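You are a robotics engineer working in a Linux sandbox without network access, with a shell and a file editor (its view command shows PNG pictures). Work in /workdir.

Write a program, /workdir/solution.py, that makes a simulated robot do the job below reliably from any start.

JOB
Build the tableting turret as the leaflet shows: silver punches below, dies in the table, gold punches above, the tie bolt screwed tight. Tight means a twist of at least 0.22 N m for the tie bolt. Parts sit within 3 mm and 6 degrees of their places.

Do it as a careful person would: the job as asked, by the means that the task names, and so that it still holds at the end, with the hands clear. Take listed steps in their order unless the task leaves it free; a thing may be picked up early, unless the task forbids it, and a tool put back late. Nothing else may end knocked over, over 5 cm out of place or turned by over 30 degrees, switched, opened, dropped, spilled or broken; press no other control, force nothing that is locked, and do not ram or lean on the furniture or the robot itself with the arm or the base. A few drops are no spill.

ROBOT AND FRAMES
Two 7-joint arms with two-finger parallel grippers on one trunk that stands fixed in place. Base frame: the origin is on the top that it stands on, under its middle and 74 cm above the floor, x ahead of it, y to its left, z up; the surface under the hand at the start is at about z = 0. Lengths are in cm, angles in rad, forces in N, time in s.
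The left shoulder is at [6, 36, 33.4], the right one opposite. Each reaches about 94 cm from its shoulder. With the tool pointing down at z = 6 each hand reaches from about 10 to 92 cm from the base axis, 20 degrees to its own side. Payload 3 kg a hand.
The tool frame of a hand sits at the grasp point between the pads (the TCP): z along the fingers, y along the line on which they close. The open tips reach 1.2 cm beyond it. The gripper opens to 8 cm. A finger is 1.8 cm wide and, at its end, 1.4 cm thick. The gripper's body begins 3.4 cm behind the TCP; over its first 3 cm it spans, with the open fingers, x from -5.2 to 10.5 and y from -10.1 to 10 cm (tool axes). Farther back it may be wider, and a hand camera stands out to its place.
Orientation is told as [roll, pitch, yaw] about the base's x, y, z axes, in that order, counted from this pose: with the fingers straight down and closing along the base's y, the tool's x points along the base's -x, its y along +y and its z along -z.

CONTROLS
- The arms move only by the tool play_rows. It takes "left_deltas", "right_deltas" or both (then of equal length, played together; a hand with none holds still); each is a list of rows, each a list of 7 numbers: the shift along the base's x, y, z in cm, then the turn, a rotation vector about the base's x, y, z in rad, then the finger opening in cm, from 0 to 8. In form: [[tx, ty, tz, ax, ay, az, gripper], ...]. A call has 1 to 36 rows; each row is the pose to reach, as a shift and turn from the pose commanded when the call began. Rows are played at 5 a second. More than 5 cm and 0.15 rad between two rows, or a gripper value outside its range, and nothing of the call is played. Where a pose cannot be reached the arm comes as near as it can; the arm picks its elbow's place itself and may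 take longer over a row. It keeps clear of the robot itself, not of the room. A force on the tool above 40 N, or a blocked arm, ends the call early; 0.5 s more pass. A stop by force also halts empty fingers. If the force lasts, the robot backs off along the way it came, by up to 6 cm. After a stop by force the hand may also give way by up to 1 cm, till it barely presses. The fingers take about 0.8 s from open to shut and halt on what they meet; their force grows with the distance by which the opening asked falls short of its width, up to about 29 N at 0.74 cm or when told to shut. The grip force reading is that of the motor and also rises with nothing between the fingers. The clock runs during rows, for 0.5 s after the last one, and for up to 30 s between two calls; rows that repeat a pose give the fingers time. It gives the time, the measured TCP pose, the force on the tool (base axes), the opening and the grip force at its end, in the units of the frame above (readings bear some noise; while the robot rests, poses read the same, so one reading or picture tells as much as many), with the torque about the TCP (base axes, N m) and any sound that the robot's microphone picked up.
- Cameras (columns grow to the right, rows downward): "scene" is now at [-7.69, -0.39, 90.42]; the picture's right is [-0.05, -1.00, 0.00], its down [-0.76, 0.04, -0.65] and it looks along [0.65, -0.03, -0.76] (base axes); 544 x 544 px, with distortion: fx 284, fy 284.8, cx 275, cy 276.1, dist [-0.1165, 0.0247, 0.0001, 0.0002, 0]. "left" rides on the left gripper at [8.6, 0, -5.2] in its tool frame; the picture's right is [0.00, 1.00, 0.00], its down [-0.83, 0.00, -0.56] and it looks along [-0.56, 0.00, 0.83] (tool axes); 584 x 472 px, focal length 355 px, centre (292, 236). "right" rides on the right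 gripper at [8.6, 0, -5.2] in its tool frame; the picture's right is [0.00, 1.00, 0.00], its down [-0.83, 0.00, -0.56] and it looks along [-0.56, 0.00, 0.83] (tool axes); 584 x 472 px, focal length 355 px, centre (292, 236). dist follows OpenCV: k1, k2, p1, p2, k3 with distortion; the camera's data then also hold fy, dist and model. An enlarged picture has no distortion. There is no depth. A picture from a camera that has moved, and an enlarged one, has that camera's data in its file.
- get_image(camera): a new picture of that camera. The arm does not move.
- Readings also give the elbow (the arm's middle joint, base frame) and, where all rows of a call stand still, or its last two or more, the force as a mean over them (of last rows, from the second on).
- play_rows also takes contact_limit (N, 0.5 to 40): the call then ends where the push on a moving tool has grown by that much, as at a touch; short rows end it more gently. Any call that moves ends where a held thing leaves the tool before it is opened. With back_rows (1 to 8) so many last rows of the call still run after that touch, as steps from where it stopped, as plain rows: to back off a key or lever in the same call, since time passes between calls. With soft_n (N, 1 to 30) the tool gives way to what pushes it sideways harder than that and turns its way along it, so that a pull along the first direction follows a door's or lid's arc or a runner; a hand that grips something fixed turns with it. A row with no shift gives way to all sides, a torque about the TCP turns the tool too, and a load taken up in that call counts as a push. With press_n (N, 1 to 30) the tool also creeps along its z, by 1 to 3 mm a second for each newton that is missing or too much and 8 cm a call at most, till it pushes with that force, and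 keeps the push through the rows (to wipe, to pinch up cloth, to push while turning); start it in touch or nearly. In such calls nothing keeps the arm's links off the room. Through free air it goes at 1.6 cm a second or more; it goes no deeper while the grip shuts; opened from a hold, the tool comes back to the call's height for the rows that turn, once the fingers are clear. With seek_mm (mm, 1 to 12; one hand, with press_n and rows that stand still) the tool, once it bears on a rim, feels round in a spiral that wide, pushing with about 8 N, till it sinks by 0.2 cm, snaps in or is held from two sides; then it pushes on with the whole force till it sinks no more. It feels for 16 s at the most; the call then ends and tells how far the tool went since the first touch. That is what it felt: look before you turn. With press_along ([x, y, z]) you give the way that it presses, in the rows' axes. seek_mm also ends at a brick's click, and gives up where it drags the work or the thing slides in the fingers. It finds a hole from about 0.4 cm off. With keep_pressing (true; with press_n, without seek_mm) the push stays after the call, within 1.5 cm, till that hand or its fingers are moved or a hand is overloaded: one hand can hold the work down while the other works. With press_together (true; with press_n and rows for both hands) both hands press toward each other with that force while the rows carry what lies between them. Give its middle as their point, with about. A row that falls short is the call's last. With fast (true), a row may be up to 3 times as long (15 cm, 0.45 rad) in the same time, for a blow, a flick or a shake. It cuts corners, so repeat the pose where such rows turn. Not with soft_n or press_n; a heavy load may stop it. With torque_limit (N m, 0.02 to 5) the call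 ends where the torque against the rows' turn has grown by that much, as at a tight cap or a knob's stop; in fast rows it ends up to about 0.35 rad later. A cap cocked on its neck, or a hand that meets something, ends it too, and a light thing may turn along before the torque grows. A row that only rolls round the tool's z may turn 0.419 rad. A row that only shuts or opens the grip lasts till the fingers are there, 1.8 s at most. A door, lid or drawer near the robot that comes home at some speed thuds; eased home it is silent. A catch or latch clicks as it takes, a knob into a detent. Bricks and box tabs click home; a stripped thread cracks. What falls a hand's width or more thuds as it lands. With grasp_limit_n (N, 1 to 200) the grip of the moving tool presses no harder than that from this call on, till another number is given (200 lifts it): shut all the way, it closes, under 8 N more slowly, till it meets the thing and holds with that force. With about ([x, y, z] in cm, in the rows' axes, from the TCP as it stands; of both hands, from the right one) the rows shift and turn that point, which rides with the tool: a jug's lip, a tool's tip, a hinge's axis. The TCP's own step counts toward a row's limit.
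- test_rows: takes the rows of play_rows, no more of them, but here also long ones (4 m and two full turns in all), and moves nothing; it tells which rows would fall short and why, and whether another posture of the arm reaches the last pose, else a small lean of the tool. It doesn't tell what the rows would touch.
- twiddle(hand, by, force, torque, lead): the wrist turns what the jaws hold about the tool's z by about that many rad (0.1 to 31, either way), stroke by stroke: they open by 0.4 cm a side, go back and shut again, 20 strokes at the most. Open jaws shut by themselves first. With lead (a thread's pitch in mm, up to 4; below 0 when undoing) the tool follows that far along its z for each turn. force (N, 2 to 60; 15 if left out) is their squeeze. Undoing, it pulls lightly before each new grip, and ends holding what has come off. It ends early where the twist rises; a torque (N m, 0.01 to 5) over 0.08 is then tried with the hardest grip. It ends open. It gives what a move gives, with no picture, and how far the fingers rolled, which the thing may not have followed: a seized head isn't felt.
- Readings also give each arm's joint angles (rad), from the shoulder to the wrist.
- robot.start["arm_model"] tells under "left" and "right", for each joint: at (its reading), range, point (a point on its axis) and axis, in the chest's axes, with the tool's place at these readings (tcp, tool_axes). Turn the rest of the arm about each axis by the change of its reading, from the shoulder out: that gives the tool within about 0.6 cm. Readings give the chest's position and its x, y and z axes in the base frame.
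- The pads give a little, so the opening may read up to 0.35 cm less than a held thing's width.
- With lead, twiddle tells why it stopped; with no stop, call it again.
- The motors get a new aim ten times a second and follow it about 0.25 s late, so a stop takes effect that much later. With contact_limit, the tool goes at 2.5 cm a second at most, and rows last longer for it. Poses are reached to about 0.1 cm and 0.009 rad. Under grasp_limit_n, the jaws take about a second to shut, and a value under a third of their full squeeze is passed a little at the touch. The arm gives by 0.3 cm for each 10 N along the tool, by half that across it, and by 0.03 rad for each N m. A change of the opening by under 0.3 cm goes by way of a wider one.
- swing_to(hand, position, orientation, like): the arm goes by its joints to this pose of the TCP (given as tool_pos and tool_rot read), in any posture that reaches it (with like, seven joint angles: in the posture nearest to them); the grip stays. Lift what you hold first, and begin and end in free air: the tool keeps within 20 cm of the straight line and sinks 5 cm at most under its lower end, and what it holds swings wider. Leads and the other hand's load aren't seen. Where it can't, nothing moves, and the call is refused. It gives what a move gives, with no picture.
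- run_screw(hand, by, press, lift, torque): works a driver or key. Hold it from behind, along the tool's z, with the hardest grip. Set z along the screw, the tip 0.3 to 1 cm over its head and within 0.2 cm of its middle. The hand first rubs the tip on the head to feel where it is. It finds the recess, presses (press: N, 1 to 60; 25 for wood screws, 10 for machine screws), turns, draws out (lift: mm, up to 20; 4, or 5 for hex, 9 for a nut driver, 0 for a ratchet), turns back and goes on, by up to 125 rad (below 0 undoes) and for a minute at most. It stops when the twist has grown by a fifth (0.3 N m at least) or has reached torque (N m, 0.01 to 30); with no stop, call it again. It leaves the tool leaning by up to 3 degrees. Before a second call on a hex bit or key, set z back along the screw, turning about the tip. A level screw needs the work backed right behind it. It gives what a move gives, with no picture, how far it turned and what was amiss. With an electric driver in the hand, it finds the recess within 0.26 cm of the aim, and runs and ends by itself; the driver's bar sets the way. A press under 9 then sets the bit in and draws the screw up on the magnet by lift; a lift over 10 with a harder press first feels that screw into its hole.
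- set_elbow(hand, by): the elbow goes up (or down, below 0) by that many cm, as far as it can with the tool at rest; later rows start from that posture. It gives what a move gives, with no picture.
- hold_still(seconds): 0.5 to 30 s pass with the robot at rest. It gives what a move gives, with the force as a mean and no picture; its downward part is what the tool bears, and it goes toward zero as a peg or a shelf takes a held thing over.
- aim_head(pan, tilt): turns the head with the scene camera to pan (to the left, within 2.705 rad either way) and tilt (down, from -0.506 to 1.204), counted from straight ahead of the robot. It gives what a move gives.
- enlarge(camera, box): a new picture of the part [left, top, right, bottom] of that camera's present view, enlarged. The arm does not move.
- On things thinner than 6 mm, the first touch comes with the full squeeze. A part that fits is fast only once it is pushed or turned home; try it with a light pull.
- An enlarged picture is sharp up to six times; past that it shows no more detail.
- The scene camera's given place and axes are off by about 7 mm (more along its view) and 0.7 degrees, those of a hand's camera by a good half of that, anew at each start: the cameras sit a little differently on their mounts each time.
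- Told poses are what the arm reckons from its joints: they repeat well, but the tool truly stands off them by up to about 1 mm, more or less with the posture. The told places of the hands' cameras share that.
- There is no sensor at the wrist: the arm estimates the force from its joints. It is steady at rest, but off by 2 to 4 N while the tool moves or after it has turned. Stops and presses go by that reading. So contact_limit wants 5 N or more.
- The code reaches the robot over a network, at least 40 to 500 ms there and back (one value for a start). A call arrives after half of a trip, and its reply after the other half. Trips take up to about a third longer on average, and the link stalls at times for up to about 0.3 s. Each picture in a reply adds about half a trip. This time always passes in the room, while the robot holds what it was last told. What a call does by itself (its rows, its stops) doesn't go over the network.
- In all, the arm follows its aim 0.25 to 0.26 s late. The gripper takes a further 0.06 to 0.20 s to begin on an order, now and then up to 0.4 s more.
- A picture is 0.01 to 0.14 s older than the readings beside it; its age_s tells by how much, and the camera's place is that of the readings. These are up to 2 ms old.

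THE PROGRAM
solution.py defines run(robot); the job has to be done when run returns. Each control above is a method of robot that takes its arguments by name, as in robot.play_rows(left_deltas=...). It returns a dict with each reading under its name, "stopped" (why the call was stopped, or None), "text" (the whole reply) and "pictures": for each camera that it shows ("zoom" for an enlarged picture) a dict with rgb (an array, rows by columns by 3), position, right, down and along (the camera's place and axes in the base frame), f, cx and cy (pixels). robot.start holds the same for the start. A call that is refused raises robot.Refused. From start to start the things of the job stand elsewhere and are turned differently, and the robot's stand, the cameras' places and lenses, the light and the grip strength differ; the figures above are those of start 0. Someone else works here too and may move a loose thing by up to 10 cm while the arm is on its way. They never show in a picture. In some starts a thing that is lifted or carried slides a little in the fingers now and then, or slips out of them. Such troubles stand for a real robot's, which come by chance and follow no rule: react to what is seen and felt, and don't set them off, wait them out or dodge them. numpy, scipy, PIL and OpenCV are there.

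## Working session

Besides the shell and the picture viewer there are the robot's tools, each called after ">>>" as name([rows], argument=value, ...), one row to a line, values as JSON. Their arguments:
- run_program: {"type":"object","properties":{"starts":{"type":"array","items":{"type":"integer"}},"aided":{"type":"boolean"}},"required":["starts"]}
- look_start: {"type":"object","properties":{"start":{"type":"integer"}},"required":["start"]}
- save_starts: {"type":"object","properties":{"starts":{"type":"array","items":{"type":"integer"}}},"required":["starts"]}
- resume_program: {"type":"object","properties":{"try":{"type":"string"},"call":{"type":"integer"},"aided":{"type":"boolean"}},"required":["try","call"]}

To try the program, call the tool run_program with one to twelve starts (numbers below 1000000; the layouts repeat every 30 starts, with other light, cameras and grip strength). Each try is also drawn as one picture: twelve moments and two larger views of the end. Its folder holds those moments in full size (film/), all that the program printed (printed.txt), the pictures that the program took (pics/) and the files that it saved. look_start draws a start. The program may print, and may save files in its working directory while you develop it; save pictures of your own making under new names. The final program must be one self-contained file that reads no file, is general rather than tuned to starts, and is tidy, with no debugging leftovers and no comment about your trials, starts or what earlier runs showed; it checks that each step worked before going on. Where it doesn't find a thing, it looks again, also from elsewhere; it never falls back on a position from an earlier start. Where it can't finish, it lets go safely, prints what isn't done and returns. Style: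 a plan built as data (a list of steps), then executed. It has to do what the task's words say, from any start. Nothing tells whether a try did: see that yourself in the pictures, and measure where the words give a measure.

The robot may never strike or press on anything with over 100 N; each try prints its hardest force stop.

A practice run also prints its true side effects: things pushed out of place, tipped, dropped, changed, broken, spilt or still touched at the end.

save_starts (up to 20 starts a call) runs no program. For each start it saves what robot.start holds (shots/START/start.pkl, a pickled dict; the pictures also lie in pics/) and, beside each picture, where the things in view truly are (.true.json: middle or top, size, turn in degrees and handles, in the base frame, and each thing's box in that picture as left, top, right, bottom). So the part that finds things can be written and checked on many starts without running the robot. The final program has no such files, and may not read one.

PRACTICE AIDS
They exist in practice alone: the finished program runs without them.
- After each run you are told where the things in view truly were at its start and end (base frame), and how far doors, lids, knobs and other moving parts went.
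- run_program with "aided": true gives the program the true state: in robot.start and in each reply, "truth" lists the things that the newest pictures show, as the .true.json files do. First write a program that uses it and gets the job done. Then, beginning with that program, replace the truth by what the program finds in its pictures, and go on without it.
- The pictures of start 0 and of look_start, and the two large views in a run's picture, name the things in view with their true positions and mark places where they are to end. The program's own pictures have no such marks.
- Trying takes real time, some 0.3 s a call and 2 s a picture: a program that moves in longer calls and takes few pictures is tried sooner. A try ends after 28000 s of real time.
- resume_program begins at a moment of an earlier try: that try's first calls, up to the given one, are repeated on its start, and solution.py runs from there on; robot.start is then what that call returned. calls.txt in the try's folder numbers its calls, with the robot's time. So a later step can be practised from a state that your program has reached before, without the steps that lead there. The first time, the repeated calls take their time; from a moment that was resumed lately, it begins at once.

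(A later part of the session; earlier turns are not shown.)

>>> run_program(starts=[30,31,33,34,36,38,39,40,42,43,45,46], aided=true)

```text
start 30: the program ran to its end; ended at 785 s after 341 calls; force stops 0; side effects: none; picture: runs/040_start30/film.png
truly, at the start (base frame, cm): turret base middle [78.0, 0.5, 6.6], turned 89.0 degrees; die table middle [82.7, -15.6, 3.9], turned 82.0 degrees; punch guide middle [81.2, 17.1, 2.2], turned 21.0 degrees; lower punch middle [61.7, -31.5, 7.5], turned 86.0 degrees; ring die middle [58.4, -40.6, 1.1], turned -101.0 degrees; upper punch middle [59.7, 7.0, 7.5], turned 95.0 degrees; lower punch middle [62.1, -26.0, 7.5], turned 86.0 degrees; ring die middle [77.7, -49.0, 1.1], turned 178.0 degrees; upper punch middle [59.2, 12.5, 7.5], turned 95.0 degrees; lower punch middle [62.5, -20.5, 7.5], turned 86.0 degrees; ring die middle [93.7, -38.2, 1.1], turned -96.0 degrees; upper punch middle [58.7, 18.0, 7.5], turned 95.0 degrees; lower punch middle [62.9, -15.0, 7.5], turned 86.0 degrees; ring die middle [85.2, -31.8, 1.1], turned -165.0 degrees; upper punch middle [58.2, 23.5, 7.5], turned 95.0 degrees; tie bolt middle [55.3, -4.1, 1.2], turned 133.0 degrees
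truly, at the end (base frame, cm): turret base middle [72.2, -2.4, 6.6], turned 87.0 degrees; die table middle [72.2, -2.4, 16.3], turned 86.0 degrees; punch guide middle [72.1, -2.4, 21.6], turned -4.0 degrees; lower punch middle [68.4, -2.3, 7.9], turned 87.0 degrees; upper punch middle [76.0, -2.7, 21.2], turned 176.0 degrees; lower punch middle [71.9, -6.2, 7.9], turned 57.0 degrees; upper punch middle [71.9, -6.2, 21.2], turned 71.0 degrees; lower punch middle [72.4, 1.3, 7.9], turned 71.0 degrees; upper punch middle [72.4, 1.4, 21.2], turned 71.0 degrees; lower punch middle [76.0, -2.7, 7.9], turned 115.0 degrees; upper punch middle [68.4, -2.2, 21.2], turned 22.0 degrees; tie bolt middle [72.2, -2.4, 19.3], turned 14.0 degrees
fit the tie bolt: the tie bolt slipped out of the left hand
The turret is built.

start 31: the program ran to its end; ended at 1210 s after 451 calls; force stops 0; side effects: none; picture: runs/040_start31/film.png
truly, at the start (base frame, cm): turret base middle [25.5, 3.0, 6.6], turned -90.0 degrees; die table middle [16.1, 18.7, 3.9], turned -91.0 degrees; punch guide middle [24.9, -18.3, 2.2], turned -100.0 degrees; lower punch middle [41.5, 34.3, 7.5], turned -87.0 degrees; ring die middle [40.2, 2.8, 1.1], turned 176.0 degrees; upper punch middle [45.9, -5.3, 7.5], turned -102.0 degrees; lower punch middle [41.8, 28.8, 7.5], turned -87.0 degrees; ring die middle [25.1, 34.6, 1.5], turned 137.0 degrees; upper punch middle [44.7, -10.7, 7.5], turned -102.0 degrees; lower punch middle [42.1, 23.4, 7.5], turned -87.0 degrees; ring die middle [28.4, 14.2, 1.1], turned 115.0 degrees; upper punch middle [43.5, -16.1, 7.5], turned -102.0 degrees; lower punch middle [42.5, 17.9, 7.5], turned -87.0 degrees; ring die middle [35.8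, 42.3, 1.1], turned 82.0 degrees; upper punch middle [42.3, -21.4, 7.5], turned -102.0 degrees; tie bolt middle [31.5, -40.8, 1.2], turned 117.0 degrees
truly, at the end (base frame, cm): turret base middle [25.5, 3.0, 6.6], turned -90.0 degrees; die table middle [25.5, 3.0, 16.3], turned 90.0 degrees; punch guide middle [25.4, 3.0, 21.6], turned -91.0 degrees; lower punch middle [21.6, 3.0, 7.9], turned 77.0 degrees; ring die middle [25.4, -0.8, 14.3], turned 135.0 degrees; upper punch middle [29.2, 3.0, 21.2], turned -15.0 degrees; upper punch middle [25.5, 6.8, 21.2], turned -106.0 degrees; lower punch middle [25.4, -0.8, 7.9], turned -79.0 degrees; upper punch middle [25.4, -0.7, 21.2], turned -89.0 degrees; ring die middle [21.6, 3.0, 14.3], turned 22.0 degrees; upper punch middle [21.6, 3.1, 21.2], turned 166.0 degrees; tie bolt middle [25.5, 3.0, 19.3], turned -86.0 degrees
fit lower punch 4 of 4: the lower punch slipped out of the left hand
fit lower punch 4 of 4: the lower punch slipped out of the left hand
fit the die table: the die table slipped out of the right hand
fit upper punch 4 of 4: the upper punch slipped out of the right hand
The turret is built.

start 33: the program ran to its end; ended at 1003 s after 391 calls; force stops 0; side effects: none; picture: runs/040_start33/film.png
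truly, at the start (base frame, cm): turret base middle [85.9, -1.0, 6.6], turned 84.0 degrees; die table middle [75.5, -18.5, 3.9], turned 111.0 degrees; punch guide middle [80.8, 20.4, 2.2], turned -91.0 degrees; lower punch middle [55.0, -28.7, 7.5], turned 80.0 degrees; ring die middle [81.3, -37.9, 1.5], turned 148.0 degrees; upper punch middle [65.1, 4.2, 7.5], turned 83.0 degrees; lower punch middle [56.0, -23.3, 7.5], turned 80.0 degrees; ring die middle [78.0, -32.0, 1.5], turned 105.0 degrees; upper punch middle [65.8, 9.7, 7.5], turned 83.0 degrees; lower punch middle [56.9, -17.9, 7.5], turned 80.0 degrees; ring die middle [65.3, -47.6, 1.1], turned 50.0 degrees; upper punch middle [66.4, 15.1, 7.5], turned 83.0 degrees; lower punch middle [57.9, -12.5, 7.5], turned 80.0 degrees; ring die middle [59.0, -35.9, 1.1], turned 103.0 degrees; upper punch middle [67.1, 20.6, 7.5], turned 83.0 degrees; tie bolt middle [58.2, 18.3, 1.2], turned -2.0 degrees
truly, at the end (base frame, cm): turret base middle [75.2, -3.8, 6.6], turned 81.0 degrees; die table middle [75.2, -3.7, 16.3], turned 80.0 degrees; punch guide middle [75.2, -3.7, 21.6], turned -100.0 degrees; lower punch middle [71.4, -3.1, 7.9], turned 143.0 degrees; upper punch middle [71.4, -3.0, 21.2], turned 80.0 degrees; lower punch middle [75.8, 0.0, 7.9], turned 78.0 degrees; upper punch middle [74.5, -7.4, 21.2], turned 78.0 degrees; lower punch middle [78.9, -4.4, 7.9], turned 168.0 degrees; ring die middle [74.6, -7.4, 14.3], turned 86.0 degrees; upper punch middle [78.9, -4.3, 21.2], turned 25.0 degrees; lower punch middle [74.5, -7.5, 7.9], turned 169.0 degrees; upper punch middle [75.8, 0.0, 21.2], turned 100.0 degrees; tie bolt middle [75.2, -3.8, 19.3], turned -91.0 degrees
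fit ring die 2 of 4: the ring die slipped out of the right hand
fit ring die 2 of 4: the ring die slipped out of the left hand
The turret is built.

start 34: the program ran to its end; ended at 949 s after 370 calls; force stops 0; side effects: none; picture: runs/040_start34/film.png
truly, at the start (base frame, cm): turret base middle [74.5, -3.0, 6.6], turned 90.0 degrees; die table middle [89.9, -5.3, 3.9], turned 88.0 degrees; punch guide middle [86.2, 12.1, 2.2], turned -3.0 degrees; lower punch middle [60.7, -32.6, 7.5], turned 89.0 degrees; ring die middle [93.2, -27.1, 1.1], turned -177.0 degrees; upper punch middle [60.8, 4.2, 7.5], turned 87.0 degrees; lower punch middle [60.8, -27.1, 7.5], turned 89.0 degrees; ring die middle [81.3, -15.0, 1.1], turned 111.0 degrees; upper punch middle [61.1, 9.7, 7.5], turned 87.0 degrees; lower punch middle [61.0, -21.6, 7.5], turned 89.0 degrees; ring die middle [92.4, -21.4, 1.1], turned 175.0 degrees; upper punch middle [61.4, 15.2, 7.5], turned 87.0 degrees; lower punch middle [61.1, -16.2, 7.5], turned 89.0 degrees; ring die middle [69.8, -38.7, 1.5], turned -58.0 degrees; upper punch middle [61.7, 20.7, 7.5], turned 87.0 degrees; tie bolt middle [52.4, 15.6, 1.2], turned 32.0 degrees
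truly, at the end (base frame, cm): turret base middle [71.6, -3.0, 6.6], turned 91.0 degrees; die table middle [71.6, -3.0, 16.3], turned 91.0 degrees; punch guide middle [71.6, -3.0, 21.6], turned 91.0 degrees; lower punch middle [67.8, -3.1, 7.9], turned 89.0 degrees; ring die middle [67.8, -3.1, 14.3], turned 154.0 degrees; upper punch middle [71.5, 0.8, 21.2], turned 179.0 degrees; lower punch middle [71.7, -6.7, 7.9], turned 60.0 degrees; ring die middle [71.5, 0.8, 14.3], turned 9.0 degrees; upper punch middle [71.7, -6.8, 21.2], turned 100.0 degrees; lower punch middle [71.5, 0.8, 7.9], turned 121.0 degrees; upper punch middle [75.4, -2.9, 21.2], turned 28.0 degrees; lower punch middle [75.4, -3.0, 7.9], turned 48.0 degrees; upper punch middle [67.8, -3.1, 21.2], turned 31.0 degrees; tie bolt middle [71.6, -3.0, 19.3], turned -49.0 degrees
fit lower punch 2 of 4: the lower punch slipped out of the left hand
fit the punch guide: the punch guide slipped out of the left hand
fit the punch guide: the punch guide is not where it should be
The turret is built.

start 36: the program ran to its end; ended at 889 s after 348 calls; force stops 0; side effects: none; picture: runs/040_start36/film.png
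truly, at the start (base frame, cm): turret base middle [75.6, -2.5, 6.6], turned 95.0 degrees; die table middle [73.3, -18.8, 3.9], turned 94.0 degrees; punch guide middle [71.5, 26.3, 2.2], turned 77.0 degrees; lower punch middle [56.3, -28.9, 7.5], turned 79.0 degrees; ring die middle [75.3, -35.9, 1.5], turned 158.0 degrees; upper punch middle [55.9, -2.8, 7.5], turned 80.0 degrees; lower punch middle [57.4, -23.5, 7.5], turned 79.0 degrees; ring die middle [44.5, -34.1, 1.1], turned -41.0 degrees; upper punch middle [56.9, 2.6, 7.5], turned 80.0 degrees; lower punch middle [58.5, -18.1, 7.5], turned 79.0 degrees; ring die middle [83.5, -20.4, 1.1], turned -13.0 degrees; upper punch middle [57.9, 8.0, 7.5], turned 80.0 degrees; lower punch middle [59.5, -12.7, 7.5], turned 79.0 degrees; ring die middle [73.8, -47.2, 1.1], turned 160.0 degrees; upper punch middle [58.9, 13.4, 7.5], turned 80.0 degrees; tie bolt middle [51.7, 29.8, 1.2], turned 151.0 degrees
truly, at the end (base frame, cm): turret base middle [72.8, -3.8, 6.6], turned 96.0 degrees; die table middle [72.8, -3.8, 16.3], turned 97.0 degrees; punch guide middle [72.8, -3.8, 21.6], turned 97.0 degrees; lower punch middle [69.0, -4.2, 7.9], turned 159.0 degrees; upper punch middle [69.0, -4.3, 21.2], turned 38.0 degrees; lower punch middle [73.2, -7.5, 7.9], turned 114.0 degrees; ring die middle [69.0, -4.3, 14.3], turned -126.0 degrees; upper punch middle [72.4, 0.0, 21.2], turned 66.0 degrees; lower punch middle [72.4, 0.0, 7.9], turned 145.0 degrees; ring die middle [73.2, -7.5, 14.3], turned 71.0 degrees; upper punch middle [76.6, -3.4, 21.2], turned -162.0 degrees; lower punch middle [76.6, -3.4, 7.9], turned 21.0 degrees; upper punch middle [73.2, -7.6, 21.2], turned 39.0 degrees; tie bolt middle [72.8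, -3.8, 19.3], turned -57.0 degrees
fit lower punch 2 of 4: the lower punch slipped out of the left hand
fit lower punch 2 of 4: the lower punch slipped out of the left hand
The turret is built.

start 38: the program ran to its end; ended at 960 s after 396 calls; force stops 0; side effects: none; picture: runs/040_start38/film.png
truly, at the start (base frame, cm): turret base middle [75.6, -0.3, 6.6], turned 82.0 degrees; die table middle [75.0, -19.5, 3.9], turned 102.0 degrees; punch guide middle [86.0, 21.8, 2.2], turned -64.0 degrees; lower punch middle [61.6, -35.2, 7.5], turned 89.0 degrees; ring die middle [49.4, -29.9, 1.1], turned 154.0 degrees; upper punch middle [61.0, 3.0, 7.5], turned 90.0 degrees; lower punch middle [61.7, -29.7, 7.5], turned 89.0 degrees; ring die middle [53.5, -13.1, 1.1], turned -114.0 degrees; upper punch middle [61.0, 8.5, 7.5], turned 90.0 degrees; lower punch middle [61.8, -24.2, 7.5], turned 89.0 degrees; ring die middle [72.5, -46.7, 1.1], turned 81.0 degrees; upper punch middle [61.0, 14.0, 7.5], turned 90.0 degrees; lower punch middle [62.0, -18.7, 7.5], turned 89.0 degrees; ring die middle [87.1, -14.1, 1.1], turned -150.0 degrees; upper punch middle [61.0, 19.5, 7.5], turned 90.0 degrees; tie bolt middle [54.3, -1.6, 1.2], turned -174.0 degrees
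truly, at the end (base frame, cm): turret base middle [73.4, -4.8, 6.6], turned 78.0 degrees; die table middle [73.4, -4.8, 16.3], turned 79.0 degrees; punch guide middle [73.4, -4.7, 21.6], turned -101.0 degrees; lower punch middle [69.7, -4.0, 7.9], turned 154.0 degrees; ring die middle [72.6, -8.5, 14.3], turned 37.0 degrees; upper punch middle [72.7, -8.5, 21.2], turned 67.0 degrees; lower punch middle [72.6, -8.5, 7.9], turned 107.0 degrees; ring die middle [74.1, -1.0, 14.3], turned -34.0 degrees; upper punch middle [77.1, -5.5, 21.2], turned 162.0 degrees; lower punch middle [74.1, -1.0, 7.9], turned 47.0 degrees; upper punch middle [74.1, -1.0, 21.2], turned 74.0 degrees; lower punch middle [77.1, -5.5, 7.9], turned 131.0 degrees; ring die middle [69.7, -4.0, 14.3], turned 165.0 degrees; upper punch middle [69.7, -4.0, 21.2], turned 29.0 degrees; tie bolt middle [73.4, -4.8, 19.3], turned 145.0 degrees
fit lower punch 1 of 4: the lower punch slipped out of the left hand
fit lower punch 1 of 4: the turret base is not where it should be
free the hands: the lower punch slipped out of the left hand
The turret is built.

start 39: the program ran to its end; ended at 3279 s after 892 calls; force stops 0; side effects: none; picture: runs/040_start39/film.png
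truly, at the start (base frame, cm): turret base middle [82.5, -1.5, 6.6], turned -18.0 degrees; die table middle [75.5, -19.5, 3.9], turned 99.0 degrees; punch guide middle [78.8, 23.2, 2.2], turned 110.0 degrees; lower punch middle [54.6, -25.6, 7.5], turned 66.0 degrees; ring die middle [54.9, -35.3, 1.1], turned 27.0 degrees; upper punch middle [58.1, -1.7, 7.5], turned 86.0 degrees; lower punch middle [56.8, -20.6, 7.5], turned 66.0 degrees; ring die middle [77.4, -37.7, 1.5], turned 64.0 degrees; upper punch middle [58.6, 3.8, 7.5], turned 86.0 degrees; lower punch middle [59.1, -15.6, 7.5], turned 66.0 degrees; ring die middle [60.6, -41.0, 1.1], turned 72.0 degrees; upper punch middle [59.0, 9.2, 7.5], turned 86.0 degrees; lower punch middle [61.4, -10.6, 7.5], turned 66.0 degrees; ring die middle [88.0, -25.6, 1.1], turned 24.0 degrees; upper punch middle [59.4, 14.7, 7.5], turned 86.0 degrees; tie bolt middle [68.1, 40.1, 1.2], turned 77.0 degrees
truly, at the end (base frame, cm): turret base middle [73.2, -4.3, 6.6], turned -17.0 degrees; die table middle [75.5, -19.5, 3.9], turned 99.0 degrees; punch guide middle [78.8, 23.2, 2.2], turned 110.0 degrees; lower punch middle [70.9, 39.4, 1.1], turned 30.0 degrees; ring die middle [54.9, -35.3, 1.1], turned 27.0 degrees; upper punch middle [58.1, -1.7, 7.5], turned 86.0 degrees; lower punch middle [72.0, -7.9, 7.9], turned 71.0 degrees; ring die middle [77.4, -37.7, 1.5], turned 64.0 degrees; upper punch middle [58.6, 3.8, 7.5], turned 86.0 degrees; lower punch middle [76.7, -5.5, 7.9], turned -10.0 degrees; ring die middle [60.6, -41.0, 1.1], turned 72.0 degrees; upper punch middle [59.0, 9.2, 7.5], turned 86.0 degrees; lower punch middle [74.3, -0.7, 7.9], turned 87.0 degrees; ring die middle [88.0, -25.6, 1.1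], turned 24.0 degrees; upper punch middle [59.4, 14.7, 7.5], turned 86.0 degrees; tie bolt middle [69.8, 51.1, 1.2], turned -54.0 degrees
fit lower punch 1 of 4: the lower punch slipped out of the left hand
fit lower punch 4 of 4: the lower punch did not go in
fit lower punch 4 of 4: the lower punch slipped out of the right hand
find the parts: the lower punch could not be found
find the parts: the lower punch could not be found
fit lower punch 4 of 4: the fingers did not close on the lower punch
fit lower punch 4 of 4: the lower punch is not where it should be
fit lower punch 4 of 4: the fingers did not close on the lower punch
fit lower punch 4 of 4: the lower punch is not where it should be
Not done: fit lower punch 4 of 4; check the lower punches; fit the die table; check the die table over the punches; fit ring die 1 of 4; fit ring die 2 of 4; fit ring die 3 of 4; fit ring die 4 of 4; check the dies; fit the punch guide; fit the tie bolt; screw the tie bolt tight; fit upper punch 1 of 4; fit upper punch 2 of 4; fit upper punch 3 of 4; fit upper punch 4 of 4; check the upper punches

start 40: the simulator could not run this start; take another

start 42: the program ran to its end; ended at 957 s after 367 calls; force stops 0; side effects: none; picture: runs/040_start42/film.png
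truly, at the start (base frame, cm): turret base middle [76.2, -1.5, 6.6], turned 97.0 degrees; die table middle [73.0, -19.7, 3.9], turned 107.0 degrees; punch guide middle [84.5, 14.2, 2.2], turned 93.0 degrees; lower punch middle [59.6, -25.1, 7.5], turned 93.0 degrees; ring die middle [72.2, -35.7, 1.5], turned -97.0 degrees; upper punch middle [62.7, 5.7, 7.5], turned 93.0 degrees; lower punch middle [59.4, -19.6, 7.5], turned 93.0 degrees; ring die middle [82.4, -47.6, 1.1], turned -31.0 degrees; upper punch middle [62.4, 11.2, 7.5], turned 93.0 degrees; lower punch middle [59.1, -14.2, 7.5], turned 93.0 degrees; ring die middle [57.9, -42.7, 1.1], turned 77.0 degrees; upper punch middle [62.1, 16.6, 7.5], turned 93.0 degrees; lower punch middle [58.8, -8.7, 7.5], turned 93.0 degrees; ring die middle [86.8, -28.1, 1.1], turned -120.0 degrees; upper punch middle [61.8, 22.1, 7.5], turned 93.0 degrees; tie bolt middle [52.4, 27.5, 1.2], turned 159.0 degrees
truly, at the end (base frame, cm): turret base middle [72.5, -2.6, 6.6], turned 100.0 degrees; die table middle [72.5, -2.6, 16.2], turned 100.0 degrees; punch guide middle [72.4, -2.7, 21.6], turned 100.0 degrees; lower punch middle [68.7, -3.3, 7.9], turned 143.0 degrees; ring die middle [76.2, -2.0, 14.3], turned -72.0 degrees; upper punch middle [71.8, 1.1, 21.2], turned -158.0 degrees; lower punch middle [73.1, -6.4, 7.9], turned 115.0 degrees; ring die middle [71.8, 1.1, 14.3], turned 39.0 degrees; upper punch middle [73.1, -6.4, 21.2], turned 113.0 degrees; lower punch middle [76.3, -2.0, 7.9], turned 40.0 degrees; upper punch middle [76.2, -1.9, 21.2], turned 41.0 degrees; lower punch middle [71.9, 1.1, 7.9], turned 132.0 degrees; upper punch middle [68.7, -3.3, 21.2], turned 105.0 degrees; tie bolt middle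 [72.5, -2.6, 19.3], turned -98.0 degrees
fit ring die 1 of 4: the ring die slipped out of the right hand
fit ring die 1 of 4: the ring die slipped out of the right hand
fit ring die 3 of 4: the fingers did not close on the ring die
The turret is built.

start 43: the program ran to its end; ended at 1262 s after 447 calls; force stops 0; side effects: none; picture: runs/040_start43/film.png
truly, at the start (base frame, cm): turret base middle [26.0, -2.9, 6.6], turned -95.0 degrees; die table middle [25.0, 14.5, 3.9], turned -78.0 degrees; punch guide middle [19.3, -23.5, 2.2], turned 117.0 degrees; lower punch middle [43.6, 25.4, 7.5], turned -90.0 degrees; ring die middle [11.1, -3.0, 1.1], turned -158.0 degrees; upper punch middle [45.3, 1.1, 7.5], turned -94.0 degrees; lower punch middle [43.6, 19.9, 7.5], turned -90.0 degrees; ring die middle [12.2, 15.1, 1.1], turned 137.0 degrees; upper punch middle [44.9, -4.4, 7.5], turned -94.0 degrees; lower punch middle [43.6, 14.4, 7.5], turned -90.0 degrees; ring die middle [14.0, 23.0, 1.1], turned 12.0 degrees; upper punch middle [44.5, -9.8, 7.5], turned -94.0 degrees; lower punch middle [43.5, 8.9, 7.5], turned -90.0 degrees; ring die middle [39.9, 38.2, 1.1], turned 122.0 degrees; upper punch middle [44.1, -15.3, 7.5], turned -94.0 degrees; tie bolt middle [40.0, -32.9, 1.2], turned -174.0 degrees
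truly, at the end (base frame, cm): turret base middle [26.0, -2.9, 6.6], turned -95.0 degrees; die table middle [26.0, -3.0, 16.2], turned -95.0 degrees; punch guide middle [26.0, -3.0, 21.6], turned 84.0 degrees; lower punch middle [22.3, -2.7, 7.9], turned 178.0 degrees; upper punch middle [29.8, -3.3, 21.2], turned -168.0 degrees; lower punch middle [26.4, 0.8, 7.9], turned -81.0 degrees; ring die middle [26.4, 0.8, 14.3], turned -154.0 degrees; upper punch middle [22.2, -2.6, 21.2], turned -169.0 degrees; ring die middle [22.2, -2.6, 14.3], turned -131.0 degrees; upper punch middle [25.7, -6.7, 21.2], turned -106.0 degrees; upper punch middle [26.4, 0.9, 21.2], turned -83.0 degrees; tie bolt middle [26.0, -2.9, 19.3], turned -93.0 degrees
fit lower punch 2 of 4: the lower punch slipped out of the left hand
fit lower punch 4 of 4: the lower punch slipped out of the right hand
fit lower punch 4 of 4: the left arm refused: it found no way there; nothing moved
fit lower punch 4 of 4: the left arm refused: it found no way there; nothing moved
fit lower punch 4 of 4: the lower punch slipped out of the left hand
fit ring die 4 of 4: the right arm refused: it found no way there; nothing moved
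The turret is built.

start 45: the program ran to its end; ended at 817 s after 342 calls; force stops 0; side effects: none; picture: runs/040_start45/film.png
truly, at the start (base frame, cm): turret base middle [78.3, -3.2, 6.6], turned 94.0 degrees; die table middle [79.8, -19.2, 3.9], turned 83.0 degrees; punch guide middle [78.8, 15.8, 2.2], turned 167.0 degrees; lower punch middle [62.2, -33.3, 7.5], turned 98.0 degrees; ring die middle [51.5, -37.6, 1.1], turned 69.0 degrees; upper punch middle [54.6, 6.9, 7.5], turned 69.0 degrees; lower punch middle [61.4, -27.8, 7.5], turned 98.0 degrees; ring die middle [61.8, -50.0, 1.1], turned -151.0 degrees; upper punch middle [56.6, 12.0, 7.5], turned 69.0 degrees; lower punch middle [60.7, -22.4, 7.5], turned 98.0 degrees; ring die middle [78.0, -47.7, 1.1], turned -57.0 degrees; upper punch middle [58.5, 17.1, 7.5], turned 69.0 degrees; lower punch middle [59.9, -16.9, 7.5], turned 98.0 degrees; ring die middle [52.1, -28.1, 1.1], turned 3.0 degrees; upper punch middle [60.5, 22.3, 7.5], turned 69.0 degrees; tie bolt middle [60.4, -5.2, 1.2], turned -49.0 degrees
truly, at the end (base frame, cm): turret base middle [73.6, -5.2, 6.6], turned 92.0 degrees; die table middle [73.6, -5.2, 16.3], turned 93.0 degrees; punch guide middle [73.7, -5.2, 21.6], turned -176.0 degrees; lower punch middle [69.8, -5.3, 7.9], turned 91.0 degrees; ring die middle [73.8, -8.9, 14.3], turned 104.0 degrees; upper punch middle [69.8, -5.4, 21.2], turned 28.0 degrees; lower punch middle [73.8, -9.0, 7.9], turned 60.0 degrees; ring die middle [73.4, -1.4, 14.3], turned 177.0 degrees; upper punch middle [73.9, -8.9, 21.2], turned 88.0 degrees; upper punch middle [73.4, -1.4, 21.2], turned 49.0 degrees; lower punch middle [73.5, -1.4, 7.9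], turned -173.0 degrees; ring die middle [69.8, -5.4, 14.3], turned 172.0 degrees; upper punch middle [77.4, -4.9, 21.2], turned 33.0 degrees; tie bolt middle [73.6, -5.2, 19.3], turned 121.0 degrees
fit lower punch 2 of 4: the lower punch slipped out of the left hand
fit ring die 2 of 4: the ring die slipped out of the right hand
The turret is built.

start 46: the program ran to its end; ended at 994 s after 380 calls; force stops 0; side effects: none; picture: runs/040_start46/film.png
truly, at the start (base frame, cm): turret base middle [75.8, 1.9, 6.6], turned -147.0 degrees; die table middle [88.3, -17.7, 3.9], turned 18.0 degrees; punch guide middle [73.8, 21.9, 2.2], turned -14.0 degrees; lower punch middle [58.0, -32.2, 7.5], turned 92.0 degrees; ring die middle [61.2, -42.4, 1.1], turned -11.0 degrees; upper punch middle [59.7, 4.8, 7.5], turned 89.0 degrees; lower punch middle [57.8, -26.7, 7.5], turned 92.0 degrees; ring die middle [57.4, -5.2, 1.1], turned 97.0 degrees; upper punch middle [59.8, 10.3, 7.5], turned 89.0 degrees; lower punch middle [57.6, -21.2, 7.5], turned 92.0 degrees; ring die middle [89.2, -43.0, 1.1], turned 48.0 degrees; upper punch middle [59.8, 15.8, 7.5], turned 89.0 degrees; lower punch middle [57.4, -15.7, 7.5], turned 92.0 degrees; ring die middle [92.9, -37.3, 1.1], turned -111.0 degrees; upper punch middle [59.9, 21.3, 7.5], turned 89.0 degrees; tie bolt middle [49.5, 25.5, 1.2], turned -177.0 degrees
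truly, at the end (base frame, cm): turret base middle [72.4, 3.3, 6.6], turned -150.0 degrees; die table middle [72.4, 3.2, 16.2], turned 30.0 degrees; punch guide middle [72.4, 3.2, 21.6], turned -58.0 degrees; lower punch middle [69.1, 1.3, 7.9], turned 90.0 degrees; upper punch middle [75.6, 5.2, 21.2], turned 172.0 degrees; lower punch middle [70.4, 6.5, 7.9], turned 152.0 degrees; ring die middle [75.6, 5.2, 14.3], turned 102.0 degrees; upper punch middle [69.1, 1.2, 21.2], turned 155.0 degrees; ring die middle [70.4, 6.5, 14.3], turned 30.0 degrees; upper punch middle [74.4, 0.0, 21.2], turned 154.0 degrees; lower punch middle [75.7, 5.2, 7.9], turned 75.0 degrees; upper punch middle [70.4, 6.5, 21.2], turned 47.0 degrees; tie bolt middle [72.4, 3.3, 19.3], turned -47.0 degrees
fit lower punch 2 of 4: the lower punch slipped out of the left hand
fit lower punch 2 of 4: the lower punch slipped out of the right hand
fit ring die 2 of 4: the fingers did not close on the ring die
The turret is built.
```

```bash
cd /workdir; ls; ls src my; cat my/final.sh; wc -l src/*.py; grep -E "FAULT|examined|found|TROUBLE" runs/040_start39/debug.txt | cut -c1-220 | head -80
```

```text
log.pkl
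my
pics
runs
shots
solution.py
src
start0
my:
bolts.py
build.sh
calls.py
collect.py
dbg.sh
dev.py
e1.py
e2.py
e3.py
e4.py
e5.py
e6.py
e7.py
ed.py
ev.sh
fault.py
final.sh
geo.pkl
geo.py
held.py
k.py
load.py
ly.sh
lying.pkl
lytest.py
mc.py
mc2.py
mcshow.py
mkres.py
mock.py
mont.py
mover.py
mshow.py
near.py
raw.py
reex.py
reex2.py
refused.py
reh.sh
rehearse.py
replay.py
res.py
resume.py
seeks.py
sheet0.png
sheet12.png
sheet18.png
sheet24.png
sheet6.png
show.py
slides.py
solution_036.txt
spy.py
src_036
st.py
survey.py
survey.txt
swingfault.py
t1.py
t10.py
t11.py
t12.py
t13.py
t14.py
t15.py
t16.py
t17.py
t18.py
t19.py
t2.py
t20.py
t21.py
t22.py
t23.py
t24.py
t3.py
t4.py
t5.py
t6.py
t7.py
t8.py
t9.py
top.py
uptest.py
weak.py
xlib.py

src:
a_head.py
b_things.py
c_kin.py
d_vision.py
e_motion.py
f_grasp.py
g_scene.py
h_job.py
#!/bin/bash
cd /workdir; cat src/*.py | grep -vE '^\s*DEBUG(_STEP)?\(' | python -c "
import sys,re
s=re.sub(r'\n{4,}','\n\n\n',sys.stdin.read()).rstrip()+'\n'
open('solution.py','w').write(s)"
python -c "import ast;ast.parse(open('/workdir/solution.py').read())"; grep -nE "DEBUG|SPY|r2\(|traceback|keep\(" solution.py; python -m pyflakes solution.py 2>/dev/null; awk 'length>120{print FILENAME": "FNR": "length}' solution.py; wc solution.py
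   101 src/a_head.py
   235 src/b_things.py
   110 src/c_kin.py
   463 src/d_vision.py
   265 src/e_motion.py
   140 src/f_grasp.py
   430 src/g_scene.py
   512 src/h_job.py
  2256 total
[58 156s cpu111] FAULT drop lower punch 0.22 [62.7, -16.0, 12.9]
[60 160s cpu111] TROUBLE the lower punch slipped out of the left hand 
[68 178s cpu132]    examined [64.4, -15.9, 6.7] [([64.8, -23.3, 1.1], 92, 1.02), ([64.8, -23.3, 1.0], 91, 0.93), ([64.8, -23.3, 1.0], 91, 0.93)]
[68 178s cpu132]    found lower punch [64.77, -23.27, 1.07] lean 91.77 False ('off', [-0.13, -0.17, -0.03], 'tilt', 92)
[138 339s cpu162] FAULT drop lower punch 0.04 [55.5, -24.7, 11.2]
[148 388s cpu163] TROUBLE the lower punch did not go in 
[166 427s cpu173] TROUBLE the lower punch slipped out of the right hand 
[174 445s cpu185]    examined [54.0, 25.5, 6.7] [([62.7, 16.4, 12.1], 18, 0.2), ([62.4, 16.0, 1.1], 92, 0.2), ([56.2, 13.3, 12.0], 0, 0.15)]
[184 478s cpu206]    examined [70.8, 39.5, 1.1] [([70.9, 39.5, 1.1], 92, 0.59), ([70.8, 39.4, 1.3], 93, 0.5), ([70.8, 39.4, 1.2], 92, 0.5)]
[193 515s cpu222]    examined [55.7, 10.3, 12.0] [([48.7, 11.5, 1.1], 92, 0.39), ([49.4, 6.5, 6.7], 0, 0.38), ([56.3, 9.0, 12.5], 13, 0.33)]
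[205 554s cpu243]    examined [71.5, -0.6, 10.3] [([73.8, -2.5, 10.3], 0, 0.48), ([70.5, -3.9, 9.6], 13, 0.45), ([70.5, -7.2, 9.7], 0, 0.42)]
[211 580s cpu257]    examined [69.2, -3.5, 10.3] [([70.0, -5.6, 9.9], 17, 0.48), ([70.3, -7.7, 9.7], 0, 0.45), ([72.4, -2.0, 10.3], 0, 0.45)]
[224 624s cpu282]    examined [74.9, -10.8, 9.7] [([75.5, -3.6, 10.3], 0, 0.49), ([77.6, -7.3, 10.3], 0, 0.45), ([72.9, -19.9, 9.7], 0, 0.38)]
[234 667s cpu308]    examined [56.5, -11.0, 5.6] [([58.8, -14.7, 9.1], 9, 0.32), ([59.1, -15.6, 7.5], 0, 0.3), ([58.2, -8.2, 6.7], 0, 0.29)]
[241 704s cpu325]    examined [55.6, -2.5, 12.0] [([56.2, -1.9, 12.0], 0, 0.52), ([56.2, -1.6, 12.3], 3, 0.51), ([70.4, -8.7, 9.7], 0, 0.39)]
[249 737s cpu348]    examined [75.1, -15.3, 9.7] [([71.6, -3.0, 9.9], 7, 0.45), ([75.2, -15.3, 9.7], 0, 0.39), ([69.8, -8.8, 9.7], 0, 0.39)]
[256 769s cpu362]    examined [76.7, -8.8, 10.3] [([72.5, -6.3, 10.3], 0, 0.54), ([69.9, -7.8, 9.7], 0, 0.43), ([76.6, -7.4, 10.3], 0, 0.43)]
[274 823s cpu382]    examined [82.7, -35.4, 1.1] [([75.3, -24.5, 9.4], 10, 0.47), ([82.5, -35.6, 1.1], 92, 0.45), ([76.2, -41.6, 1.0], 92, 0.38)]
[285 860s cpu412]    examined [51.4, -21.6, 5.6] [([48.5, -17.9, 1.1], 92, 0.38), ([53.0, -20.4, 9.7], 0, 0.33), ([54.5, -25.6, 10.2], 0, 0.32)]
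[294 903s cpu429]    examined [76.4, -41.9, 1.1] [([76.0, -42.2, 1.1], 92, 0.45)]
[294 903s cpu429] TROUBLE the lower punch could not be found 
[303 936s cpu438]    examined [54.0, 25.5, 6.7] [([54.8, 24.6, 6.8], 3, 0.19), ([54.6, 25.1, 6.7], 0, 0.15)]
[311 960s cpu460]    examined [70.8, 39.4, 1.1] [([70.8, 39.4, 1.1], 92, 0.61), ([70.8, 39.4, 1.2], 92, 0.53), ([70.8, 39.4, 1.2], 92, 0.53)]
[323 1007s cpu484]    examined [48.0, 11.2, 1.1] [([48.4, 11.2, 1.1], 92, 0.27), ([48.3, 6.6, 1.0], 92, 0.21), ([60.7, 12.0, 12.0], 0, 0.14)]
[334 1049s cpu509]    examined [71.0, 35.2, 5.6] [([70.8, 39.4, 1.1], 92, 0.62), ([70.8, 39.4, 1.1], 92, 0.52), ([70.8, 39.4, 1.1], 92, 0.52)]
[343 1087s cpu538]    examined [56.6, -11.1, 5.6] [([61.3, -10.6, 9.8], 0, 0.34), ([56.1, -0.9, 11.7], 2, 0.33), ([62.8, -10.5, 7.3], 18, 0.32)]
[354 1138s cpu561]    examined [76.5, -7.4, 10.3] [([75.6, -4.8, 10.3], 0, 0.48), ([76.5, -7.5, 10.3], 0, 0.43), ([71.0, -4.7, 10.5], 18, 0.43)]
[362 1171s cpu585]    examined [75.3, -21.8, 9.7] [([75.4, -15.8, 9.7], 0, 0.43), ([75.0, -13.8, 9.0], 16, 0.43), ([75.9, -7.1, 10.3], 0, 0.29)]
[380 1241s cpu618]    examined [82.7, -35.3, 1.1] [([82.5, -35.1, 1.1], 92, 0.45), ([75.3, -24.5, 9.3], 9, 0.4), ([76.0, -41.6, 1.1], 92, 0.39)]
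[386 1274s cpu644]    examined [83.7, -33.5, 5.6] [([82.4, -35.6, 1.1], 92, 0.54), ([76.6, -28.5, 1.0], 92, 0.38), ([75.4, -24.1, 9.7], 0, 0.28)]
[399 1333s cpu678]    examined [76.3, -41.9, 1.1] [([70.2, -34.7, 1.1], 92, 0.47), ([75.9, -42.1, 1.1], 92, 0.46), ([70.4, -33.9, 6.7], 0, 0.1)]
[399 1333s cpu678] TROUBLE the lower punch could not be found 
[408 1374s cpu688]    examined [54.0, 25.5, 6.7] [([54.8, 24.6, 7.1], 3, 0.19), ([70.9, 39.5, 0.9], 91, 0.17), ([54.6, 25.1, 6.7], 0, 0.16)]
[416 1399s cpu711]    examined [70.8, 39.4, 1.1] [([70.8, 39.4, 1.1], 92, 0.62), ([70.8, 39.4, 1.1], 92, 0.53), ([70.8, 39.4, 1.2], 92, 0.52)]
[426 1440s cpu733]    examined [77.7, 26.3, 8.9] [([70.7, 39.5, 1.1], 92, 0.39), ([78.1, 27.7, 8.9], 12, 0.34), ([70.7, 39.6, 0.9], 90, 0.3)]
[436 1483s cpu755]    examined [72.3, -0.9, 10.3] [([74.0, -2.6, 10.3], 0, 0.5), ([70.5, -7.4, 9.7], 0, 0.46), ([76.2, -6.8, 10.3], 0, 0.45)]
[447 1524s cpu777]    examined [73.0, -7.3, 10.3] [([73.3, -6.5, 10.3], 0, 0.51), ([73.4, -6.4, 10.4], 1, 0.43), ([76.3, -7.7, 10.3], 0, 0.37)]
[456 1561s cpu800]    examined [70.5, -7.0, 9.7] [([73.7, -8.6, 10.1], 11, 0.56), ([73.8, -10.0, 9.7], 0, 0.47), ([75.2, -2.5, 10.4], 15, 0.46)]
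[462 1590s cpu820]    examined [70.2, -9.7, 10.3] [([71.7, -2.3, 10.4], 2, 0.45), ([70.0, -8.0, 10.3], 0, 0.45), ([71.7, -2.3, 10.3], 0, 0.45)]
[471 1630s cpu849]    examined [63.5, -16.1, 5.6] [([63.3, -13.8, 1.6], 87, 0.39), ([63.0, -14.8, 2.0], 91, 0.37), ([60.9, -10.9, 9.2], 6, 0.37)]
[489 1698s cpu869]    examined [82.7, -35.5, 1.1] [([82.5, -35.7, 1.1], 92, 0.44), ([75.2, -24.3, 9.4], 10, 0.37), ([75.9, -41.6, 1.1], 92, 0.37)]
[489 1698s cpu869]    found lower punch [73.67, -8.59, 10.13] lean 11.14 False ('off', [1.67, -0.69, 2.23], 'tilt', 0)
[494 1726s cpu876] TROUBLE the fingers did not close on the lower punch 
[502 1738s cpu894]    examined [73.5, -8.2, 10.1] [([76.1, -7.7, 10.3], 0, 0.54), ([73.2, -8.5, 10.1], 11, 0.51), ([73.3, -8.5, 10.2], 11, 0.45)]
[509 1768s cpu913]    examined [69.5, -3.2, 7.9] [([74.8, -2.5, 10.3], 0, 0.49), ([70.8, -3.2, 7.8], 12, 0.45), ([70.8, -3.2, 7.8], 11, 0.45)]
[517 1801s cpu933]    examined [74.8, -17.0, 9.7] [([77.4, -7.9, 10.3], 0, 0.49), ([71.1, -9.5, 9.7], 0, 0.44), ([75.5, -4.8, 10.3], 0, 0.4)]
[524 1832s cpu949]    examined [77.0, -15.0, 9.7] [([76.1, -15.2, 9.6], 11, 0.4), ([77.5, -14.9, 9.7], 0, 0.36), ([76.5, -8.5, 10.3], 0, 0.33)]
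[533 1866s cpu966]    examined [76.2, -8.1, 10.3] [([73.7, -8.9, 10.3], 0, 0.55), ([75.6, -4.5, 10.3], 0, 0.45), ([77.7, -7.1, 10.3], 0, 0.43)]
[541 1897s cpu983]    examined [75.5, -1.9, 10.3] [([73.6, -6.4, 10.3], 0, 0.47), ([74.2, -2.6, 10.3], 0, 0.42), ([75.1, -15.4, 9.7], 0, 0.38)]
[550 1930s cpu1004]    examined [73.6, 1.1, 10.3] [([72.9, -1.7, 10.3], 0, 0.62), ([72.8, -2.0, 10.4], 2, 0.55), ([73.3, -6.8, 10.3], 0, 0.5)]
[558 1965s cpu1034]    examined [56.5, -11.0, 5.6] [([70.7, -9.5, 10.3], 0, 0.29), ([60.9, -8.9, 8.7], 18, 0.28), ([60.7, -16.4, 7.6], 19, 0.26)]
[573 2028s cpu1053]    examined [76.0, -42.0, 1.1] [([76.1, -41.7, 1.1], 92, 0.43)]
[580 2054s cpu1072]    examined [51.7, -22.2, 5.6] [([54.5, -25.6, 9.7], 0, 0.37), ([56.6, -26.0, 9.0], 20, 0.3), ([48.6, -18.0, 1.2], 92, 0.28)]
[596 2115s cpu1095]    examined [78.5, -43.0, 5.5] [([76.1, -41.6, 1.1], 92, 0.45), ([76.6, -40.6, 3.6], 77, 0.27)]
[605 2151s cpu1113]    examined [70.7, 39.4, 1.1] [([70.8, 39.4, 1.1], 92, 0.63), ([70.8, 39.4, 1.2], 93, 0.54), ([70.8, 39.4, 1.2], 93, 0.54)]
[609 2176s cpu1117]    found lower punch [72.86, -1.73, 10.27] lean 0.0 False ('off', [-1.44, -1.03, 2.37], 'tilt', 0)
[611 2186s cpu1124] TROUBLE the lower punch is not where it should be 
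[619 2205s cpu1139]    examined [72.9, -1.7, 10.3] [([74.9, -6.2, 10.3], 0, 0.56), ([72.8, -2.0, 10.3], 0, 0.51), ([72.7, -6.9, 9.9], 16, 0.5)]
[626 2233s cpu1153]    examined [69.5, -3.2, 7.9] [([70.1, -8.4, 10.3], 0, 0.52), ([71.1, -5.7, 9.7], 0, 0.52), ([71.9, -2.8, 10.3], 0, 0.48)]
[636 2271s cpu1170]    examined [75.0, -15.2, 9.7] [([74.4, -9.2, 10.3], 0, 0.46), ([75.1, -15.3, 9.7], 0, 0.37), ([73.4, -14.1, 9.6], 17, 0.36)]
[644 2299s cpu1184]    examined [74.6, -6.8, 10.3] [([73.2, -2.5, 10.3], 0, 0.57), ([75.0, -6.8, 10.3], 0, 0.54), ([73.7, -8.9, 10.3], 0, 0.41)]
[651 2324s cpu1196]    examined [70.4, -6.4, 10.3] [([75.6, -1.3, 10.3], 0, 0.45), ([70.5, -6.8, 10.3], 0, 0.44), ([75.1, -6.7, 9.9], 16, 0.43)]
[660 2355s cpu1210]    examined [75.7, -3.3, 10.3] [([70.8, -4.2, 9.4], 18, 0.46), ([70.8, -4.3, 9.3], 18, 0.46), ([69.5, -3.1, 9.7], 0, 0.45)]
[667 2378s cpu1222]    examined [73.6, 1.3, 10.3] [([70.7, -3.6, 10.3], 0, 0.45), ([70.9, -3.7, 9.6], 17, 0.45), ([74.0, 1.3, 10.3], 0, 0.44)]
[675 2406s cpu1239]    examined [73.1, -9.4, 10.3] [([72.3, -1.9, 10.3], 0, 0.52), ([71.1, -2.6, 9.4], 13, 0.41), ([70.2, -7.9, 10.3], 0, 0.41)]
[683 2437s cpu1256]    examined [71.0, 0.2, 10.3] [([71.2, -4.3, 9.1], 19, 0.53), ([71.9, -4.5, 9.9], 18, 0.46), ([69.7, -3.5, 10.3], 0, 0.41)]
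[690 2465s cpu1269]    examined [68.6, -2.4, 10.3] [([74.7, -2.4, 10.3], 0, 0.62), ([70.8, -5.5, 9.7], 0, 0.53), ([74.2, -6.3, 10.3], 0, 0.52)]
[704 2509s cpu1286]    examined [76.6, -11.7, 5.6] [([75.0, -6.8, 10.4], 13, 0.46), ([72.9, -20.2, 9.7], 0, 0.42), ([74.8, -8.2, 10.3], 0, 0.42)]
[712 2538s cpu1301]    examined [76.5, -1.5, 5.6] [([74.4, 1.4, 10.3], 0, 0.38), ([77.6, -1.3, 10.3], 0, 0.3), ([76.4, -0.1, 10.7], 18, 0.3)]
[722 2571s cpu1319]    examined [70.8, 39.4, 1.1] [([70.8, 39.4, 1.1], 92, 0.64), ([70.8, 39.4, 1.1], 93, 0.55), ([70.8, 39.4, 1.2], 94, 0.55)]
[729 2599s cpu1333]    examined [70.0, 51.1, 1.1] [([69.5, 50.6, 1.1], 92, 0.42), ([69.5, 51.1, 0.5], 94, 0.41), ([69.5, 51.1, 0.5], 94, 0.41)]
[738 2630s cpu1355]    examined [69.6, -36.1, 1.1] [([70.2, -35.1, 1.1], 92, 0.44), ([75.6, -41.7, 1.1], 92, 0.43), ([76.9, -24.7, 9.9], 12, 0.42)]
[757 2697s cpu1385]    examined [76.3, -42.1, 1.1] [([70.2, -34.6, 1.1], 92, 0.49), ([76.0, -42.2, 1.1], 92, 0.45)]
[757 2697s cpu1385]    found lower punch [74.65, -2.36, 10.27] lean 0.0 False ('off', [0.35, -1.66, 2.37], 'tilt', 0)
[762 2732s cpu1393] TROUBLE the fingers did not close on the lower punch 
[770 2749s cpu1410]    examined [74.9, -2.4, 10.3] [([70.4, -8.5, 9.8], 10, 0.49), ([70.6, -4.1, 10.3], 0, 0.42), ([76.6, -7.0, 10.3], 0, 0.42)]
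[777 2779s cpu1431]    examined [69.5, -3.2, 7.9] [([70.9, -4.0, 7.5], 19, 0.52), ([70.7, -2.7, 9.7], 15, 0.39), ([69.9, -3.3, 7.9], 0, 0.29)]
[788 2826s cpu1456]    examined [75.2, -15.7, 9.7] [([75.4, -14.5, 9.6], 9, 0.44), ([72.7, -21.1, 9.9], 8, 0.41), ([70.8, -20.2, 9.7], 0, 0.38)]
[797 2867s cpu1479]    examined [75.8, -24.2, 9.7] [([76.6, -28.0, 1.1], 92, 0.4), ([71.6, -19.6, 9.7], 0, 0.4), ([72.3, -10.1, 10.3], 0, 0.33)]
[804 2902s cpu1498]    examined [76.4, -7.6, 10.3] [([76.5, -7.5, 10.3], 0, 0.45), ([72.8, -9.7, 10.3], 0, 0.43), ([76.6, -9.1, 9.7], 18, 0.42)]
```

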